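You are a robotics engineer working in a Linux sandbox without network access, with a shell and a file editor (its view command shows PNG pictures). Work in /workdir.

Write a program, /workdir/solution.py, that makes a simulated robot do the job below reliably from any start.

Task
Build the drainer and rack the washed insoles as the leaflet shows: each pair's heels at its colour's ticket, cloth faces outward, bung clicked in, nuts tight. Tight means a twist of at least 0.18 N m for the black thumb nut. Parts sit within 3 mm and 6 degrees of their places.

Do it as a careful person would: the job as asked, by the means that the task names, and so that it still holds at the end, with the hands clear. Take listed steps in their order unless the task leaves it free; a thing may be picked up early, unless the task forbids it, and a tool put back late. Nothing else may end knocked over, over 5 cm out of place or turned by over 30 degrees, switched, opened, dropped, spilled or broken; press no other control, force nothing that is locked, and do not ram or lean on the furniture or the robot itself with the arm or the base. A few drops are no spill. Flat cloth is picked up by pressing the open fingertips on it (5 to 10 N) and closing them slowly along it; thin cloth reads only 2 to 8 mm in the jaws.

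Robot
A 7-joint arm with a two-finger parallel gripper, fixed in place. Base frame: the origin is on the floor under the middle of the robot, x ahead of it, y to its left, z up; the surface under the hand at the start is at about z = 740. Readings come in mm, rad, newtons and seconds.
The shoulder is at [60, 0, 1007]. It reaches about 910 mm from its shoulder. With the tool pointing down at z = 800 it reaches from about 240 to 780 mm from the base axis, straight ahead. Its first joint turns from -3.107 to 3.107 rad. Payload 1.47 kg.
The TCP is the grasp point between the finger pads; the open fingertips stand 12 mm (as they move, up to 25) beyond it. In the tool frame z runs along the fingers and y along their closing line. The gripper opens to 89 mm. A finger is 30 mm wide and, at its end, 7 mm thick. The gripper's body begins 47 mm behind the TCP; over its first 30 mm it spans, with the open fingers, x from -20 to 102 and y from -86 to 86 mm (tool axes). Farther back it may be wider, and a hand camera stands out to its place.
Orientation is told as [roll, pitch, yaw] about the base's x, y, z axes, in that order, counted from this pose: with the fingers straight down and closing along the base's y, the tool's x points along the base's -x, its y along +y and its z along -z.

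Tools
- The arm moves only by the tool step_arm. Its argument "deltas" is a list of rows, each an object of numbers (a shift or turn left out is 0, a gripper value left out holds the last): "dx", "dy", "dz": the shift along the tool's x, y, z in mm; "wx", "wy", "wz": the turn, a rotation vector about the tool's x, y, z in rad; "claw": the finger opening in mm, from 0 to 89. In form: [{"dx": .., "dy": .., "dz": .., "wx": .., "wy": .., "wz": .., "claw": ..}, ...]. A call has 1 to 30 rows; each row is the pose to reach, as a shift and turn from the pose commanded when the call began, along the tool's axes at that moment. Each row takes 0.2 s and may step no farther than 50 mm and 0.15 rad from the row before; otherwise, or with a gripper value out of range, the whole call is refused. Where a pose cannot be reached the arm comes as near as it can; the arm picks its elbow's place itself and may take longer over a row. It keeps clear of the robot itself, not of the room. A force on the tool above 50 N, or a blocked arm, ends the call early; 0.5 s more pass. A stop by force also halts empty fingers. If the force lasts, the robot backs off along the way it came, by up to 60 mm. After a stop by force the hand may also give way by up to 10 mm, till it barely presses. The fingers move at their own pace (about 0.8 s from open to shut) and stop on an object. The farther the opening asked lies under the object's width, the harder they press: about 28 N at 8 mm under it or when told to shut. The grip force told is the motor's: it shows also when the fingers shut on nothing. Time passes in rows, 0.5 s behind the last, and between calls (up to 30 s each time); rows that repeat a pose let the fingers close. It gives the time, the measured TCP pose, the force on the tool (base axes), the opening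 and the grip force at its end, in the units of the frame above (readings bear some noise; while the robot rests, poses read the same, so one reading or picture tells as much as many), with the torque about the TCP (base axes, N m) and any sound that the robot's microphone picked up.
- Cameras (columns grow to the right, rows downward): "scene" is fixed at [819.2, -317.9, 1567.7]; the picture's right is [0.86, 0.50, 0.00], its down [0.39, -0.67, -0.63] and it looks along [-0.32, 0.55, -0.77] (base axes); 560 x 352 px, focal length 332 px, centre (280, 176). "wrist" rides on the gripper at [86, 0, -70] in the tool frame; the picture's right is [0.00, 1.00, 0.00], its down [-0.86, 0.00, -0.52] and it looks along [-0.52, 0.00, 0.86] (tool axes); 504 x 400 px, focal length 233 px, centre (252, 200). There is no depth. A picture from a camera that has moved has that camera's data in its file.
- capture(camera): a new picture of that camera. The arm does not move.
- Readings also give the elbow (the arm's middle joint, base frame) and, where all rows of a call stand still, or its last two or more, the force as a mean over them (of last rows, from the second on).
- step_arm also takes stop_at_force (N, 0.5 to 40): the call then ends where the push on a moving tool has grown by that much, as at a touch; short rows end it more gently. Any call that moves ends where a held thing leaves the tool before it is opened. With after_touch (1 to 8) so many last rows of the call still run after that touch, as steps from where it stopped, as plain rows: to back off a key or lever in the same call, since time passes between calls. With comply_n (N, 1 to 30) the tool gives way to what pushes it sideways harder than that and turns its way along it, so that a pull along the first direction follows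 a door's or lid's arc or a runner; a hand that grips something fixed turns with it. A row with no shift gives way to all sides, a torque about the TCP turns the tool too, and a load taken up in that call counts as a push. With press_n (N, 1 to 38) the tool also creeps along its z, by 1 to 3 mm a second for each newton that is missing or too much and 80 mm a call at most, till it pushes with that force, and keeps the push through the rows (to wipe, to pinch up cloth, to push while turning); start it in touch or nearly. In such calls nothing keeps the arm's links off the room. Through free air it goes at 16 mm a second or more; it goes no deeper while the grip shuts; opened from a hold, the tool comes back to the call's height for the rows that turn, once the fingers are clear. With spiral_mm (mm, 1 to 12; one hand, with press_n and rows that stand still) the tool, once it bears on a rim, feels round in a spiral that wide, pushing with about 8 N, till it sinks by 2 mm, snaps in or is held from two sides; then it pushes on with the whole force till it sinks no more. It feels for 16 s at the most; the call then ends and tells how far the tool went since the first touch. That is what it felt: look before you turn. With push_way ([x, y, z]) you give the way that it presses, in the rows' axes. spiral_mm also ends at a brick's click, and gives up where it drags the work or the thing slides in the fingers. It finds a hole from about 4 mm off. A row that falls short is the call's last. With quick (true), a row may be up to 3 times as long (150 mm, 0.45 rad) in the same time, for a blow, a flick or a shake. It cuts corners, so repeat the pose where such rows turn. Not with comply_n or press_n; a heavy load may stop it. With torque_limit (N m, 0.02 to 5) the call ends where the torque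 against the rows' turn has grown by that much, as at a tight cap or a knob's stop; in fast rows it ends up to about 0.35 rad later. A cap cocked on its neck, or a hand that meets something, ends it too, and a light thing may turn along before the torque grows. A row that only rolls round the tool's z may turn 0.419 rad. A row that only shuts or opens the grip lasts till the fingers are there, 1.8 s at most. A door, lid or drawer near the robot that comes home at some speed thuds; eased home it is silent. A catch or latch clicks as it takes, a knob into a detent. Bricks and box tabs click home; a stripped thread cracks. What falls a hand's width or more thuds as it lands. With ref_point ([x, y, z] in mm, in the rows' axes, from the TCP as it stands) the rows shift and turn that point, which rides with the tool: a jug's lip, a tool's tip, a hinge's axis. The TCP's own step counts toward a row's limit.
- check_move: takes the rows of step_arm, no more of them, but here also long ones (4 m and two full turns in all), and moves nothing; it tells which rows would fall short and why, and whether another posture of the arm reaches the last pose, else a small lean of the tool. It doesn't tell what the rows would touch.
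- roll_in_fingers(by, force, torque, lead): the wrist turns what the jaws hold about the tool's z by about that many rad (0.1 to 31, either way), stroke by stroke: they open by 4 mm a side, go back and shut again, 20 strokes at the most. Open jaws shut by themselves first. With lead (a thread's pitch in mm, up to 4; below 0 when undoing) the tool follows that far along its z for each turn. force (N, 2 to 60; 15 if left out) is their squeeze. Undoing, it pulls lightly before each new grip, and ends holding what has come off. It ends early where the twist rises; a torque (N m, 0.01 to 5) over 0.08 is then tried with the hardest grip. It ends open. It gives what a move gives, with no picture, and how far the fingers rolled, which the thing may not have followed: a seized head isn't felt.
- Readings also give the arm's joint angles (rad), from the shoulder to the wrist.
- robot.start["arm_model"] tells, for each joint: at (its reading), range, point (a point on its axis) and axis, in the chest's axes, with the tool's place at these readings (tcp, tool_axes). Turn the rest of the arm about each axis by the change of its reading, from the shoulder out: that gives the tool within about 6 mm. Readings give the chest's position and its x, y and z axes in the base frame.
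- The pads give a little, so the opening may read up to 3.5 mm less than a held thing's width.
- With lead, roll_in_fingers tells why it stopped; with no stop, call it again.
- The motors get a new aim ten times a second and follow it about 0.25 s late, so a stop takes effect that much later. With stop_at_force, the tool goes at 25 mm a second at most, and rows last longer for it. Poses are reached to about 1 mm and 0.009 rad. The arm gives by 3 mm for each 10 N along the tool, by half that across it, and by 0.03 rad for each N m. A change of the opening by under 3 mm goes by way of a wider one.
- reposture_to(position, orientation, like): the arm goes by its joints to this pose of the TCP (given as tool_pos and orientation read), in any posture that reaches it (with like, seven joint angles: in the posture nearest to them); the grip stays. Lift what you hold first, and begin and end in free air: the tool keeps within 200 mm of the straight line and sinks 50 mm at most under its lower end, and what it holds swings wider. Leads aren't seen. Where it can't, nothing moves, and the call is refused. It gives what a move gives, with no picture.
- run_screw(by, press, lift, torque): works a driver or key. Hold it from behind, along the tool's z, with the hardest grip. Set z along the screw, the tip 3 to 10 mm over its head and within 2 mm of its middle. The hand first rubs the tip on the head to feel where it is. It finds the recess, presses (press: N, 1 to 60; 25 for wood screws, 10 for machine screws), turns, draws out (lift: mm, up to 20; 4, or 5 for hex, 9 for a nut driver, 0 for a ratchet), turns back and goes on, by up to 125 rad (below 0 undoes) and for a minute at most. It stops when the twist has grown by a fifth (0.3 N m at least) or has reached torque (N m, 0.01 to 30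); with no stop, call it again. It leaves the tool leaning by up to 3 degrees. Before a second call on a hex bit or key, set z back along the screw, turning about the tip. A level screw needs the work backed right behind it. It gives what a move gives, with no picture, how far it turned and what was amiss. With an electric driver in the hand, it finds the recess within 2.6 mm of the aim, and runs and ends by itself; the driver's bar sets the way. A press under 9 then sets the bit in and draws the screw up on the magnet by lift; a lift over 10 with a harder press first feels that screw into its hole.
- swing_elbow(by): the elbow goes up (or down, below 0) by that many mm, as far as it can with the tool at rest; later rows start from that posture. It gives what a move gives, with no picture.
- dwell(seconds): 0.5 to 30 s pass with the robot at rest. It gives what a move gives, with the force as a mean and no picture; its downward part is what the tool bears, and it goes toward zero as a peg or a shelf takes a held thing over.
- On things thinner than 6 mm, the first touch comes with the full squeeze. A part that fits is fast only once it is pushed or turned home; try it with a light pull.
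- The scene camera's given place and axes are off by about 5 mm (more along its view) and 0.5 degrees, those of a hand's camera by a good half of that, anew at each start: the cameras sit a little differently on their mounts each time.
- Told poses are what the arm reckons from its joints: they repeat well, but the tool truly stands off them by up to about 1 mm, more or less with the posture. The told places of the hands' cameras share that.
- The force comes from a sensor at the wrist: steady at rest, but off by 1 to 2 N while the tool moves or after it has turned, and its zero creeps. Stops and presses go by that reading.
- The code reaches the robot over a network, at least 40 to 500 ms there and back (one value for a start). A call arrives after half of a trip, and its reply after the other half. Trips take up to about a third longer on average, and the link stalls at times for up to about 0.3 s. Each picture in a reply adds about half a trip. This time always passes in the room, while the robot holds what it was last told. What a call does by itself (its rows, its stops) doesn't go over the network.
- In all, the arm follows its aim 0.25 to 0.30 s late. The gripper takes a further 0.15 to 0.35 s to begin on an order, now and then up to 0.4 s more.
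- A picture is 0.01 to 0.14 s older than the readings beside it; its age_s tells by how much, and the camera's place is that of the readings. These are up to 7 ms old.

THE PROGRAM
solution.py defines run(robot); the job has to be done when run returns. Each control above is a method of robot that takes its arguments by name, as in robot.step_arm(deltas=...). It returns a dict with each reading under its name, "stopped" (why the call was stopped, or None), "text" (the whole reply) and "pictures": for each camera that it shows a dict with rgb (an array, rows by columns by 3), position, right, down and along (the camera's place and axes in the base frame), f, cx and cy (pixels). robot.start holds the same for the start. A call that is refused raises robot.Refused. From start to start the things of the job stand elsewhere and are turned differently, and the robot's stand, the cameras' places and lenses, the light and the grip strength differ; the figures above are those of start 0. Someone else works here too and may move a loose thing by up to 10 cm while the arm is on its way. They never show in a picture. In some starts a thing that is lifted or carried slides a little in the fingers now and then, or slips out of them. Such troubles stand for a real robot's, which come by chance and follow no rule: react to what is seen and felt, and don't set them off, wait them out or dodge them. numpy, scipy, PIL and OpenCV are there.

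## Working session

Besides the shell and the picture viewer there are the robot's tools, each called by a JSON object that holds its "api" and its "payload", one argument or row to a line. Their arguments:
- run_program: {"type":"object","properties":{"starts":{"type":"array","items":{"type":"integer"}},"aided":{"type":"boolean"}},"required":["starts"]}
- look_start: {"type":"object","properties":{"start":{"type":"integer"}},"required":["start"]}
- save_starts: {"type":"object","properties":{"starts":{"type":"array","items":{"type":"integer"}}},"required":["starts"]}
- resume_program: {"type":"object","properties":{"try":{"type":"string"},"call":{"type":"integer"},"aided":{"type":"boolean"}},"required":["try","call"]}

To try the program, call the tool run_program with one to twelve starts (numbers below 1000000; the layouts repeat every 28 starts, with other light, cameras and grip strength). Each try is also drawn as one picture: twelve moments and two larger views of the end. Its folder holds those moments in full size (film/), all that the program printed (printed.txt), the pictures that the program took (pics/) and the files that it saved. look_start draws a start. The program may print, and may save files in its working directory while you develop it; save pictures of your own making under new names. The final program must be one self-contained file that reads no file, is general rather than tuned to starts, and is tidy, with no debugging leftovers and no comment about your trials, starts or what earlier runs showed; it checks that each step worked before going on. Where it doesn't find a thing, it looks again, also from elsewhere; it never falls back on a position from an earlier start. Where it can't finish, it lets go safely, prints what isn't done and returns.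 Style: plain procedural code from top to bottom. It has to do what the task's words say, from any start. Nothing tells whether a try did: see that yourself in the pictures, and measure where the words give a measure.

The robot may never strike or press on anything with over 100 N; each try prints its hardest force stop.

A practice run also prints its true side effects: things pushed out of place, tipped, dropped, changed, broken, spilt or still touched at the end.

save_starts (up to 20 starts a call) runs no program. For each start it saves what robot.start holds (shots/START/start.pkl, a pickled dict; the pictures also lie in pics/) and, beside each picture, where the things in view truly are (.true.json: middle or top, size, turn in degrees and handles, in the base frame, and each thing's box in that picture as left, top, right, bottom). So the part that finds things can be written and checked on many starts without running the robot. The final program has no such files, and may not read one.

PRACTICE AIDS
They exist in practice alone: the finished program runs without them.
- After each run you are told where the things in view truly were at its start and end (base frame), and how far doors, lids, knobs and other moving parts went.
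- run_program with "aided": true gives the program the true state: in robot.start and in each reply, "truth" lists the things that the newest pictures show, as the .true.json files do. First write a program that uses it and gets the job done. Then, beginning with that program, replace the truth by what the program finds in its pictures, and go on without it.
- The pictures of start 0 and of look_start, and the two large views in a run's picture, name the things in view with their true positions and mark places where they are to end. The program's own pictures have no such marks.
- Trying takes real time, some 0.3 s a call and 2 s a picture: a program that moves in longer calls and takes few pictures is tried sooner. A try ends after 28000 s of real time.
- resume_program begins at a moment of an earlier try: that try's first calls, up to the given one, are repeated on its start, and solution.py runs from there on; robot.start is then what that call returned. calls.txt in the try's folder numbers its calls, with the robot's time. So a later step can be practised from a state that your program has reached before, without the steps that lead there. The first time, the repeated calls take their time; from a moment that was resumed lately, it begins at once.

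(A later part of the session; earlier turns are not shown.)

```bash
cd /workdir && ls && cat build.sh && wc -l src/*.py && cat src/0_head.py src/a_geom.py src/b_models.py
```

```text
L
ba.py
base.py
build.sh
d6.py
dev.py
ex1.py
ex2.py
geo.pkl
geo.py
h.py
lf.py
mont.py
pics
runs
shots
solution.py
src
start0
t1.py
t2.py
t3.py
t4.py
t5.py
t6.py
t7.py
u.py
v
x1.py
#!/bin/bash
cd /workdir
if [ "$1" = final ]; then cat src/*.py | grep -v '#DEV' > solution.py; else cat src/*.py dev.py $1 > solution.py; fi
python -c "import ast;ast.parse(open('solution.py').read())" && wc -l solution.py
   39 src/0_head.py
  125 src/a_geom.py
  102 src/b_models.py
  131 src/c_edges.py
  145 src/d_find.py
  163 src/e_arm.py
  101 src/f_plan.py
  179 src/g_job.py
  985 total
"""Build the insole drainer and rack the insoles as the leaflet shows.

Every thing is a set of prisms with a pose (a 4 x 4 frame, in mm). Things are found by their colours in
the wrist camera's pictures and placed exactly by their edges. Each part is looked at again before it is
gripped and before it is set in, is felt home, and is looked at once more afterwards.
"""
import itertools

import cv2
import numpy as np
from numpy.linalg import inv, norm
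from scipy.optimize import linear_sum_assignment
from scipy.spatial.transform import Rotation

SHOULDER = np.array([60.0, 0.0, 1007.0])
DOWN = np.diag([1.0, -1.0, -1.0, 1.0])
COLOURS = dict(table=(195, 190, 165), steel=(196, 199, 194), black=(56, 56, 53), hole=(20, 20, 18),
               slot=(85, 85, 82), white=(232, 237, 227), red=(169, 57, 48), teal=(59, 131, 121),
               wood=(183, 150, 103), green=(22, 84, 55), foam=(105, 102, 88), grey=(120, 117, 108),
               blue=(75, 110, 162), orange=(197, 117, 63), purple=(113, 87, 140))
PAIRS = dict(grey=268, blue=258, orange=250, purple=240)  # lengths, in the leaflet's order from the left
SOLE = [(-100, 0), (-111, 2.2), (-120.5, 8.5), (-126.8, 18), (-129, 29), (-126.8, 40), (-120.5, 49.5), (-111, 55.8),
        (-100, 58), (-55, 58), (-15, 58), (10, 68), (38, 81), (62, 85), (85, 83), (105, 77), (120, 68),
        (127, 59), (129, 50), (126, 39), (117, 26), (103, 13.5), (85, 4), (65, 0)]  # outline at length 258
FLOOR, RAIL, SLOT_Y, ROD_TOP, ROD_X = 8.0, 21.2, -131.1, 169.0, 138.0  # from the middle of the pan's underside

# How far a fit may move a thing: shifts (mm) and turns (rad) along and about x, y and z.
ON_TABLE = (30, 30, 0.01, 1e-5, 1e-5, 0.3)
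IN_SLOT = (5, 2, 0.01, 0.03, 1e-5, 0.03)
IN_HAND = (2, 0.2, 2, 0.002, 0.03, 0.003)

ROUND = ('bung', 'nut', 'post')
FREEING = dict(insole=90, post=80)  # how far a part goes straight up to come free
ENTRY = dict(bung=6, comb=21, ticket=13, insole=34, post=161, handle=26, nut=14)  # how far it goes into its seat

STATE = {}
THINGS = []


# ---------------------------------------------------------------- poses and shapes

def pose(x=0.0, y=0.0, z=0.0, yaw=0.0):
    c, s = np.cos(yaw), np.sin(yaw)
    return np.array([[c, -s, 0, x], [s, c, 0, y], [0, 0, 1, z], [0, 0, 0, 1.0]])


def twist(shift=(0, 0, 0), turn=(0, 0, 0)):
    frame = np.eye(4)
    frame[:3, :3] = Rotation.from_rotvec(np.array(turn, float)).as_matrix()
    frame[:3, 3] = shift
    return frame


def apply(frame, points):
    return np.asarray(points, float) @ frame[:3, :3].T + frame[:3, 3]


def raised(frame, height):
    return pose(z=height) @ frame


def turn_of(frame):
    return Rotation.from_matrix(frame[:3, :3]).as_rotvec()


def yaw_of(frame):
    return np.arctan2(frame[1, 0], frame[0, 0])


def unit(vectors):
    return vectors / np.maximum(norm(vectors, axis=-1, keepdims=True), 1e-9)


def rectangle(x0, x1, y0, y1):
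    return [(x0, y0), (x1, y0), (x1, y1), (x0, y1)]


def circle(radius, x=0.0, y=0.0, corners=20):
    angles = np.arange(corners) * 2 * np.pi / corners
    return np.c_[x + radius * np.cos(angles), y + radius * np.sin(angles)]


def prism(outline, low, high, colour, axis=2, caps=None):
    """An outline drawn out along z (axis 2) or y (axis 1), with points along all its edges."""
    outline = np.array(outline, float)
    ahead = np.roll(outline, -1, 0)
    if np.sum(outline[:, 0] * ahead[:, 1] - outline[:, 1] * ahead[:, 0]) < 0:
        outline = outline[::-1]
    sides = np.roll(outline, -1, 0) - outline
    normals = unit(np.c_[sides[:, 1], -sides[:, 0], np.zeros(len(sides))])
    rows = []
    for i, (corner, side) in enumerate(zip(outline, sides)):
        count = int(norm(side) ** 0.7 / 1.9) + 1
        for part in (np.arange(count) + 0.5) / count:
            rows.append([(*(corner + part * side), high), (*unit(side), 0), normals[i], (0, 0, 1)])
            if high - low > 0.5:
                rows.append([(*(corner + part * side), low), (*unit(side), 0), normals[i], (0, 0, -1)])
        count = int((high - low) ** 0.7 / 1.9 + 0.5)
        for part in (np.arange(count) + 0.5) / max(count, 1):
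            rows.append([(*corner, low + part * (high - low)), (0, 0, 1), normals[i - 1], normals[i]])
    order = [0, 1, 2] if axis == 2 else [0, 2, 1]
    bounds = np.array([(*outline.min(0), low), (*outline.max(0), high)])
    return dict(outline=outline, sides=sides, order=order, bounds=bounds, edges=np.array(rows)[:, :, order],
                normals=np.vstack([normals, (0, 0, -1), (0, 0, 1)])[:, order],
                colours=np.array([COLOURS[colour]] * len(sides) + [COLOURS[caps or colour]] * 2, float))


def bored(radius, bore, low, high, colour):
    return [prism(circle(radius), low, high, colour), prism(circle(bore), high, high + 0.05, 'hole')]


def thing(kind, solids, frame, **more):
    edges = np.vstack([solid['edges'] for solid in solids])
    return dict(kind=kind, solids=solids, pose=frame, edges=edges, points=edges[:, 0], **more)


def middle_of(item):
    return apply(item['pose'], (item['points'].min(0) + item['points'].max(0)) / 2)


def others_than(item):
    return [other for other in THINGS if other['solids'] is not item['solids']]


def set_pose(item, frame):
    """Give a thing a new pose; what stands on it goes along."""
    for other in THINGS:
        if other['base'] is item:
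            set_pose(other, frame @ inv(item['pose']) @ other['pose'])
    item['pose'] = frame


def cast(things, eye, rays):
    """For each ray the distance to the nearest surface, its shaded colour and the index of its thing."""
    depth = np.where(rays[:, 2] < -1e-3, (STATE['table'] - eye[2]) / np.minimum(rays[:, 2], -1e-3), 1e5) + 1.0
    colour = np.tile(np.array(COLOURS['table'], float), (len(rays), 1))
    owner = np.full(len(rays), -1)
    for index, item in enumerate(things):
        start, ways = apply(inv(item['pose']), eye), rays @ item['pose'][:3, :3] + 1e-9
        for solid in item['solids']:
            origin, way = start[solid['order']], ways[:, solid['order']]
            first, second = (solid['bounds'][0] - origin) / way, (solid['bounds'][1] - origin) / way
            enter, leave = np.minimum(first, second), np.maximum(first, second)
            near = np.flatnonzero(np.maximum(enter.max(1), 0) < np.minimum(leave.min(1), depth))
            if not len(near):
                continue
            way, enter, leave = way[near], enter[near, 2:], leave[near, 2:]
            offset, sides = solid['outline'] - origin[:2], solid['sides']
            cross = way[:, :1] * sides[:, 1] - way[:, 1:2] * sides[:, 0] + 1e-15
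            reach = (offset[:, 0] * sides[:, 1] - offset[:, 1] * sides[:, 0]) / cross
            part = (offset[:, 0] * way[:, 1:2] - offset[:, 1] * way[:, :1]) / cross
            crossed = (part >= 0) & (part < 1) & (reach > enter)
            hits = np.where(crossed & (reach < leave) & (reach > 0), reach, np.inf)
            on_cap = (crossed.sum(1) % 2 == 1) & (enter[:, 0] > 0)
            face = np.where(on_cap, len(sides) + (way[:, 2] < 0), hits.argmin(1))
            reach = np.where(on_cap, enter[:, 0], hits.min(1))
            closer = reach < depth[near]
            near, face = near[closer], face[closer]
            upward = np.clip(solid['normals'][face] @ item['pose'][2, :3], 0, 1)
            depth[near], owner[near] = reach[closer], index
            colour[near] = solid['colours'][face] * (0.65 + 0.35 * upward)[:, None]
    return depth, colour, owner


# ---------------------------------------------------------------- the things of the job

def pan_solids():
    rim = [(152, -119), (152, 144.6), (-152, 144.6), (-152, -119), (-149.5, -119), (-149.5, 142.2), (149.5, 142.2),
           (149.5, -119)]
    bracket = [(110.2, -11.6), (123.7, -11.6), (123.7, 11.6), (110.2, 11.6), (110.2, 7.9), (120, 7.9), (120, -7.9),
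               (110.2, -7.9)]
    solids = [prism(rectangle(-151, 151, -142, 143), 0, FLOOR, 'steel'), prism(rim, 0, 18.2, 'steel'),
              prism(rectangle(-151.6, 151.6, -142.6, -119), 0, RAIL, 'steel'), *bored(13, 6.4, FLOOR, 15, 'steel')]
    solids += [prism(rectangle(x - 12.4, x + 12.4, SLOT_Y - 3.3, SLOT_Y + 3.3), RAIL, RAIL + 0.05, 'slot')
               for x in (-84, -28, 28, 84)]
    for side in (-1, 1):
        solids += [prism(circle(3.9, side * ROD_X), FLOOR, 149, 'steel'),
                   prism(circle(3.5, side * ROD_X), 149, ROD_TOP, 'steel')]
        solids += [prism([(side * x, y + row) for x, y in bracket], FLOOR, 28.8, 'black') for row in (-60, 60)]
    return solids


def comb_solids():
    outline = [(119, 48), (119, 0), (-119, 0), (-119, 48)]
    for x in np.arange(-98, 99, 28):
        outline += [(x - 8, 48), (x - 4, 42), (x - 4, 14), (x + 4, 14), (x + 4, 42), (x + 8, 48)]
    return [prism(outline, -7, 7, 'white', axis=1)]


def tub_solids():
    corner = circle(17, 126, 107, 12)[:4]
    rim = np.vstack([corner, corner[::-1] * (-1, 1), -corner, corner[::-1] * (1, -1), corner[:1]])
    return [prism(np.vstack([rim, rim[::-1] * 0.97]), 0, 40, 'green'), prism(rim[:-1] * 0.97, 0, 8, 'green')]


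def model(kind, colour=None):
    """A thing of the given kind, with its origin in the middle of its underside."""
    stands = dict(strip=(88, 16, 13.5), stand=(53.5, 22, 10), block=(21, 21, 13))
    colour = colour or dict(pan='steel', comb='white', tub='green', bung='red', nut='black', post='black',
                            handle='teal', leaflet='white').get(kind, 'wood')
    if kind in stands:
        x, y, z = stands[kind]
        solids = [prism(rectangle(-x, x, -y, y), 0, z, colour)]
    elif kind == 'bung':
        solids = [prism(circle(radius), low, high, colour) for radius, low, high in ((6, 0, 6), (11, 6, 9), (7.5, 9, 22))]
    elif kind == 'nut':
        solids = bored(13.5, 4, 0, 12.7, colour)
    elif kind == 'post':
        solids = bored(9, 4.4, 0, 135, colour)
    elif kind == 'handle':
        solids = [prism(rectangle(-152, 152, -13, 13), 0, 12, colour)]
        solids += [prism(circle(4.4, x), 12, 12.05, 'hole') for x in (-ROD_X, ROD_X)]
    elif kind == 'ticket':
        solids = [prism(rectangle(-12, 12, -3, 3), 0, 40, colour)]
    elif kind == 'insole':
        solids = [prism(np.array(SOLE) * PAIRS[colour] / 258, -3, 3, colour, axis=1, caps='foam')]
    elif kind == 'leaflet':
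        solids = [prism([(0, 0), (156, 271), (159, 269), (4, 0)], -218, 218, colour, axis=1)]
    else:
        solids = dict(pan=pan_solids, comb=comb_solids, tub=tub_solids)[kind]()
    item = thing(kind, solids, np.eye(4), colour=colour, base=None)
    if kind == 'leaflet':
        item['points'] = lattice(range(0, 157, 6), range(-216, 217, 12), [0]) @ [[1, 0, 1.73], [0, 1, 0], [0, 0, 0]]
    return item


def lattice(xs, ys, zs):
    return np.array(list(itertools.product(xs, ys, zs)), float)


def marks_of(item, rest):
    """Groups of points of a resting thing where a colour should (weight above 0) or should not show."""
    kind, upright = item['kind'], rest[2, 2] > 0.9
    if kind == 'pan':
        return [('black', 1.0, lattice((-120, 120), (-69, -60, -51, 51, 60, 69), [20])),
                ('black', -1.0, lattice((-120, -90, 90, 120), (-90, -30, 30, 90), [20])),
                ('steel', 0.5, lattice((-135, -45, 45, 135), (-100, -30, 30, 100), [20]))]
    if kind == 'comb' and upright:
        teeth = np.arange(-112, 113, 28)
        return [('bright', 1.0, lattice(teeth, (-2, 2), [47])), ('bright', -0.6, lattice(teeth[1:] - 14, (-2, 2), [47])),
                ('bright', -0.2, lattice(teeth, (-13, 13), [47])), ('pale', 0.4, lattice(teeth[1:] - 14, [0], [47]))]
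    if kind == 'tub':
        rows = np.arange(-98, 99, 28)
        return [('green', 1.0, lattice((-141, 141), rows, [38])), ('green', -0.5, lattice((-153, 153), rows, [38])),
                ('green', 0.5, lattice(rows, (-122, 122), [38])), ('green', -0.5, lattice(rows, (-140, 140), [38])),
                ('edge', 1.0, lattice(range(-90, 0, 20), rows, [65])),
                ('edge', -1.0, lattice(range(-90, 0, 20), rows[1:] - 14, [65]))]
    if kind == 'leaflet':
        ink = [(50, y) for y in (20, 41, 62, -105, -126, -147)] + [(132, y) for y in range(-168, 169, 84)]
        paper = [(50, y) for y in (115, -30, -70, -180, -200)] + [(132, y) for y in range(-210, 211, 84)]
        return [('bright', weight, np.array([(up / 2, y, up * 0.866) for up, y in places]))
                for weight, places in ((-0.7, ink), (1.0, paper))]
    points = apply(rest, item['points'])
    height = points[:, 2].max() * (0.7 if kind in ('bung', 'insole') else 1.0)
    hull = cv2.approxPolyDP(cv2.convexHull(np.float32(points[:, :2])), 1.0, True)[:, 0]
    corners = np.c_[hull, np.full(len(hull), height)]
    sides = np.roll(corners, -1, 0) - corners
    rim = np.vstack([corners + part * sides for part in (0.2, 0.5, 0.8)])
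    outward = np.tile(unit(np.cross(sides, (0, 0, 1))), (3, 1))
    colour = 'bright' if kind == 'comb' else item['colour']
    marks = [(colour, 1.0, rim - 3.5 * outward), (colour, -1.0, rim + 6 * outward)]
    if kind == 'stand':
        marks.append(('black', 0.5, lattice((-30, 30), [0], (70, 135))))
    return marks
```

```bash
cd /workdir && cat src/c_edges.py src/d_find.py
```

```text
# ---------------------------------------------------------------- fitting shapes to pictures

def view_of(picture, tool, opening):
    """A picture of the wrist camera, with the hand that hides a part of it."""
    solids = [prism(rectangle(-40, 40, -60, 60), -150, -45, 'black')]
    for side in (-1, 1):
        inner, tip = side * (opening / 2 - 1), fingertip(opening)
        solids += [prism(rectangle(-17, 17, inner, inner + side * 19), -30, tip + 2, 'black'),
                   prism(rectangle(-21, 21, inner, inner + side * 50), -80, tip - 42, 'black')]
    return dict(hand=thing('hand', solids, tool), f=picture['f'], centre=np.array([picture['cx'], picture['cy']]) - 0.5,
                soft=cv2.GaussianBlur(np.float32(picture['rgb'] * STATE['gain']), (0, 0), 0.6))


def fingertip(opening):
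    """How far the fingertips stand beyond the TCP."""
    return float(np.interp(opening, (20, 40, 60, 89), (25.5, 24.3, 21, 12.5)))


def camera_of(view):
    return view['hand']['pose'] @ STATE['mount']


def project(view, points):
    local = apply(inv(camera_of(view)), points)
    return local[..., :2] / np.maximum(local[..., 2:], 1.0) * view['f'] + view['centre']


def rays_of(view, pixels):
    flat = (np.asarray(pixels, float) - view['centre']) / view['f']
    return unit(np.c_[flat, np.ones(len(flat))]) @ camera_of(view)[:3, :3].T


def sample(image, pixels, how=cv2.INTER_LINEAR):
    pixels = np.float32(pixels)
    return cv2.remap(image, pixels[..., 0], pixels[..., 1], how, borderMode=cv2.BORDER_REPLICATE)


def inside(view, pixels):
    """Whether pixels lie in the picture, above the rows where the wrist may show."""
    return np.all((pixels > 4) & (pixels < np.array(view['soft'].shape[1::-1]) - (5, 35)), -1)


def seen_edges(view, item):
    """The edge points of a thing that a view should show: place, picture normal and change of colour."""
    frame, eye = item['pose'], camera_of(view)[:3, 3]
    point, tangent, face1, face2 = item['edges'].transpose(1, 0, 2)
    to_eye = apply(inv(frame), eye) - point
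    front1, front2 = np.sum(face1 * to_eye, 1) > 0, np.sum(face2 * to_eye, 1) > 0
    pixel = project(view, apply(frame, point))
    keep = inside(view, pixel) & ((front1 != front2) | (front1 & (np.sum(face1 * face2, 1) < 0.87)))
    point, tangent, pixel, distance = point[keep], tangent[keep], pixel[keep], norm(to_eye[keep], axis=1)
    along = unit(project(view, apply(frame, point + tangent)) - pixel)
    normal = np.c_[-along[:, 1], along[:, 0]]
    scene = [item] + others_than(item) + [view['hand']]
    depth, colour, owner = cast(scene, eye, rays_of(view, np.vstack([pixel + 0.8 * normal, pixel - 0.8 * normal])))
    depth, colour, owner = depth.reshape(2, -1), colour.reshape(2, -1, 3), owner.reshape(2, -1)
    direct = cast(scene, eye, rays_of(view, pixel))[0]
    change = colour[0] - colour[1]
    keep = (direct > distance - 1.0) & (norm(change, axis=1) > 6) & (owner == 0).any(0)
    keep &= ~((owner > 0) & (depth < distance - 4)).any(0)
    keep &= (owner != len(scene) - 1).all(0) | (norm(change, axis=1) > 60)
    return point[keep], normal[keep], change[keep]


def edge_strength(view, pixel, normal, change, steps):
    """How much the picture looks like the expected edge at the given steps along each normal."""
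    places = pixel[:, None] + steps[:, None] * normal[:, None]
    ahead = sample(view['soft'], places + 0.7 * normal[:, None], cv2.INTER_CUBIC)
    behind = sample(view['soft'], places - 0.7 * normal[:, None], cv2.INTER_CUBIC)
    known = norm(change, axis=1) > 105
    strength = np.where(known[:, None], np.sum((ahead - behind) * unit(change)[:, None], 2),
                        norm(ahead - behind, axis=2))
    return np.maximum(strength, 0) / (50 + (ahead + behind).mean((1, 2))[:, None] / 2)


def match_edges(view, frame, edges, reach):
    """For each edge point the step along its normal to the edge in the picture, and the trust in it."""
    point, normal, change = edges
    steps = np.arange(-reach - 0.5, reach + 0.6, 0.5)
    strength = edge_strength(view, project(view, apply(frame, point)), normal, change, steps)
    left, middle, right = strength[:, :-2], strength[:, 1:-1], strength[:, 2:]
    peaks = np.where((middle >= left) & (middle > right), middle, 0)
    best = np.argmax(peaks ** 0.7 * np.exp(-(steps[1:-1] / reach) ** 2), 1)
    left, middle, right, peak = (a[np.arange(len(best)), best] for a in (left, middle, right, peaks))
    step = steps[best + 1] + 0.25 * np.clip((right - left) / np.maximum(2 * middle - left - right, 1e-6), -1, 1)
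    return step, peak ** 2 / (peak ** 2 + 0.1 ** 2)


def edge_rows(view, frame, point, normal):
    """How each edge point moves along its normal with a twist of the thing and of the camera."""
    relative = inv(camera_of(view)) @ frame
    local = apply(relative, point)
    slope = np.c_[normal, -np.sum(normal * local[:, :2], 1) / local[:, 2]] * view['f'] / local[:, 2:]
    own = slope @ relative[:3, :3]
    return np.c_[own, np.cross(point, own)], -np.c_[slope, np.cross(local, slope)]


def fit(item, views, reaches, slack=ON_TABLE, axes=None, mount_slack=(1e-6,) * 6):
    """Move a thing within its slack (and the camera on its mount) till its edges lie on those in the views."""
    axes = pose(*item['pose'][:3, 3]) if axes is None else axes
    local, mount = inv(axes) @ item['pose'], STATE['mount']
    if item['kind'] in ROUND:
        slack = np.r_[slack[:3], np.where(abs(local[:3, 2]) > 0.99, 1e-5, slack[3:])]
    stiffness, moved = 0.5 / np.r_[slack, mount_slack] ** 2, np.zeros(12)
    for reach in reaches:
        edges = [seen_edges(view, item) for view in views]
        for _ in range(2):
            matrix, vector = np.diag(stiffness), -stiffness * moved
            for view, (point, normal, change) in zip(views, edges):
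                if len(point):
                    step, trust = match_edges(view, item['pose'], (point, normal, change), reach)
                    weight = trust / (1 + (3 * step / reach) ** 2) * np.where(norm(change, axis=1) > 105, 1, 0.25)
                    rows = np.hstack(edge_rows(view, item['pose'] @ inv(local), apply(local, point), normal))
                    matrix, vector = matrix + rows.T @ (rows * weight[:, None]), vector + rows.T @ (weight * step)
            moved += np.linalg.solve(matrix, vector)
            set_pose(item, axes @ twist(moved[:3], moved[3:6]) @ local)
            STATE['mount'] = mount @ twist(moved[6:9], moved[9:])
    return agreement(item, views)


def agreement(item, views):
    """The share of a thing's expected edges that the views do show."""
    found, count = 0.0, 3
    for view in views:
        edges = seen_edges(view, item)
        if len(edges[0]):
            step, trust = match_edges(view, item['pose'], edges, 3)
            found, count = found + np.sum(trust * np.exp(-step ** 2)), count + len(step)
    return found / count


# ---------------------------------------------------------------- finding things

def balance_colours(views):
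    """Scale the camera's colours so that the table shows in its known colour."""
    pixels = []
    for view in views:
        below = camera_of(view)[:3, 3] * (1, 1, 0) + lattice(range(-90, 91, 6), range(-90, 91, 6), [STATE['table']])
        outward = 140 * unit((below.mean(0) - SHOULDER) * (1, 1, 0))
        pixels.append(sample(view['soft'], project(view, below + outward)[None])[0])
    pixels = np.log(np.vstack(pixels) + 1.0)
    pixels = pixels[pixels.mean(1) > np.percentile(pixels.mean(1), 80) - 0.3]
    tints = pixels - pixels.mean(1, keepdims=True)
    alike = norm(tints[::10, None] - tints, axis=2) < 0.012
    common = alike.sum(1) > 0.4 * alike.sum(1).max()
    warmest = np.argmax(np.where(common, tints[::10, 0] - tints[::10, 2] + 0.04 * alike.mean(1) / alike.mean(1).max(), -9))
    STATE['gain'] = np.float32(COLOURS['table'] / np.exp(np.median(pixels[alike[warmest]], 0)))
    for view in views:
        view['soft'] *= STATE['gain']


def likeness(pixels, colour):
    """How much pixels look like a colour in any light, from 0 to 1; 'bright' runs from -1 to 1."""
    seen = np.log(pixels + np.float32(12))
    if colour == 'bright':
        return np.clip(2.5 * (seen[..., 2] - np.float32(np.log(COLOURS['table'][2] + 12))), -1, 0.6)
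    if colour == 'edge':
        return np.max([likeness(pixels, pair) for pair in PAIRS], 0)
    known = np.log(np.float32(COLOURS['steel' if colour == 'pale' else colour]) + 12)
    light = (seen - known).mean(-1)
    tint = norm(seen - known - light[..., None], axis=-1)
    spread = dict(steel=0.06, pale=0.2, black=0.2).get(colour, 0.07 + 0.3 * float(norm(known - known.mean())))
    shade = np.maximum(light - 0.25, 0) + np.maximum(-light - (9 if colour == 'black' else 0.5), 0)
    return np.exp(-(tint / spread) ** 2 - (shade / 0.3) ** 2)


def open_pixels(view, item):
    """1 where a view shows neither the hand nor another known thing, the pan aside."""
    mask = np.ones(view['soft'].shape[:2], np.float32)
    for other in [view['hand']] + [other for other in others_than(item) if other['kind'] not in ('pan', 'block')]:
        for solid in other['solids']:
            points = apply(other['pose'], solid['edges'][:, 0])
            points = points[apply(inv(camera_of(view)), points)[:, 2] > 15]
            if len(points):
                cv2.fillConvexPoly(mask, cv2.convexHull(np.int32(np.round(project(view, points)))), 0)
    return mask


def propose(item, views, rest, centre, span, count):
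    """The poses within a square round the centre where the views show a resting thing's colours best."""
    marks = marks_of(item, rest)
    radius = max(norm(points[:, :2], axis=1).max() for _, _, points in marks)
    cell = 6.0 if item['kind'] == 'leaflet' else 3.0
    inner, pad = int(span / cell), int(radius / cell) + 2
    steps = np.arange(-inner - pad, inner + pad + 1) * cell
    ground = np.stack(np.broadcast_arrays(centre[0] + steps[:, None], centre[1] + steps, STATE['table']), -1)
    masks, layers = [open_pixels(view, item) for view in views], {}
    for colour, height in {(colour, round(z)) for colour, _, points in marks for z in points[:, 2]}:
        total, seen = 0, 0.3
        for view, mask in zip(views, masks):
            pixels = project(view, ground + (0, 0, height))
            valid = sample(mask, pixels) * inside(view, pixels)
            total, seen = total + valid * sample(likeness(view['soft'], colour), pixels), seen + valid
        layers[colour, height] = cv2.GaussianBlur(total / seen, (0, 0), 0.6)
    size = 2 * inner + 1
    best, best_yaw = np.full((size, size), -9, np.float32), np.zeros((size, size))
    full = 2 * np.pi if item['kind'] in ('leaflet', 'insole', 'tub') else np.pi
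    for yaw in np.arange(0, full, 1.5 * cell / radius):
        score = np.zeros_like(best)
        for colour, weight, points in marks:
            for x, y, z in apply(pose(yaw=yaw), points):
                i, j = pad + round(x / cell), pad + round(y / cell)
                score += weight / len(points) * layers[colour, round(z)][i:i + size, j:j + size]
        best_yaw[score > best] = yaw
        best = np.maximum(best, score)
    found = []
    for _ in range(count):
        i, j = np.unravel_index(best.argmax(), best.shape)
        found.append((best[i, j], pose(*ground[pad + i, pad + j], best_yaw[i, j]) @ rest))
        cv2.circle(best, (int(j), int(i)), 6, -9, -1)
    return found


def best_views(item, views, count=4):
    shown = [len(seen_edges(view, item)[0]) / norm(camera_of(view)[:3, 3] - middle_of(item)) for view in views]
    return [views[i] for i in np.argsort(shown)[::-1][:count] if shown[i] > 0]


def search(item, views, centre, span, rests=(np.eye(4),)):
    """Set a thing to the pose at which the views show it best, and tell how well they do."""
    tried = []
    for rest in rests:
        proposals = propose(item, views, rest, centre, span, 4)
        for score, frame in proposals:
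            for turn in (0, np.pi) if item['kind'] == 'pan' else (0,):
                if score >= proposals[0][0] - 0.2:
                    trial = dict(item, pose=frame @ pose(yaw=turn))
                    edges = fit(trial, best_views(trial, views), (3, 2))
                    tried.append((score * edges, trial['pose'], score, edges))
    tried.sort(key=lambda entry: -entry[0])
    STATE['tried'] = tried #DEV
    set_pose(item, tried[0][1])
    return tried[0][0]


def colours_at(item, views, points):
    """The colours that the views show at those of a thing's points that nothing hides."""
    colours = [np.zeros((0, 3), np.float32)]
    for view in views:
        eye, places = camera_of(view)[:3, 3], apply(item['pose'], points)
        depth = cast([item, view['hand']] + others_than(item), eye, unit(places - eye))[0]
        shown = inside(view, project(view, places)) & (depth > norm(places - eye, axis=1) - 1)
        colours.append(sample(view['soft'], project(view, places)[None])[0][shown])
    return np.vstack(colours)


def sort_by_colour(kind, holder, places, colours, views):
    """Add the things that stand at the holder's places, each with the colour that shows there."""
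    spots = lattice((-7, 0, 7), [0], [40])
    costs = np.zeros((len(places), len(colours), 2))
    for j, colour in enumerate(colours):
        item = model(kind, colour)
        if kind == 'insole':
            spots = item['points'][(item['points'][:, 2] > 50) & (item['points'][:, 1] > 2.9)] * (1, 0, 1)
        for i, turn in itertools.product(range(len(places)), (0, 1)):
            item['pose'] = holder['pose'] @ places[i] @ pose(yaw=turn * np.pi)
            alike = likeness(colours_at(item, views, spots), colour)
            costs[i, j, turn] = -np.log(alike.sum() / (len(alike) + 1) + 1e-6)
    items = []
    for i, j in zip(*linear_sum_assignment(costs.min(2))):
        frame = holder['pose'] @ places[i] @ pose(yaw=costs[i, j].argmin() * np.pi)
        items.append(dict(model(kind, colours[j]), pose=frame, base=holder))
    THINGS.extend(items)
    STATE['costs'] = costs #DEV
    return items


def cloth_side(insole, views):
    """Above 0 where the cloth, which is darker and more coloured than the foam, faces along the insole's y."""
    faces = [colours_at(insole, views, lattice(range(45, 91, 9), [y], (54, 59, 64))) for y in (-3, 3)]
    if min(map(len, faces)) < 5:
        return 0.0
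    darkest = [np.log(np.median(face, 0).min() + 12) for face in faces]
    return darkest[0] - darkest[1]
```

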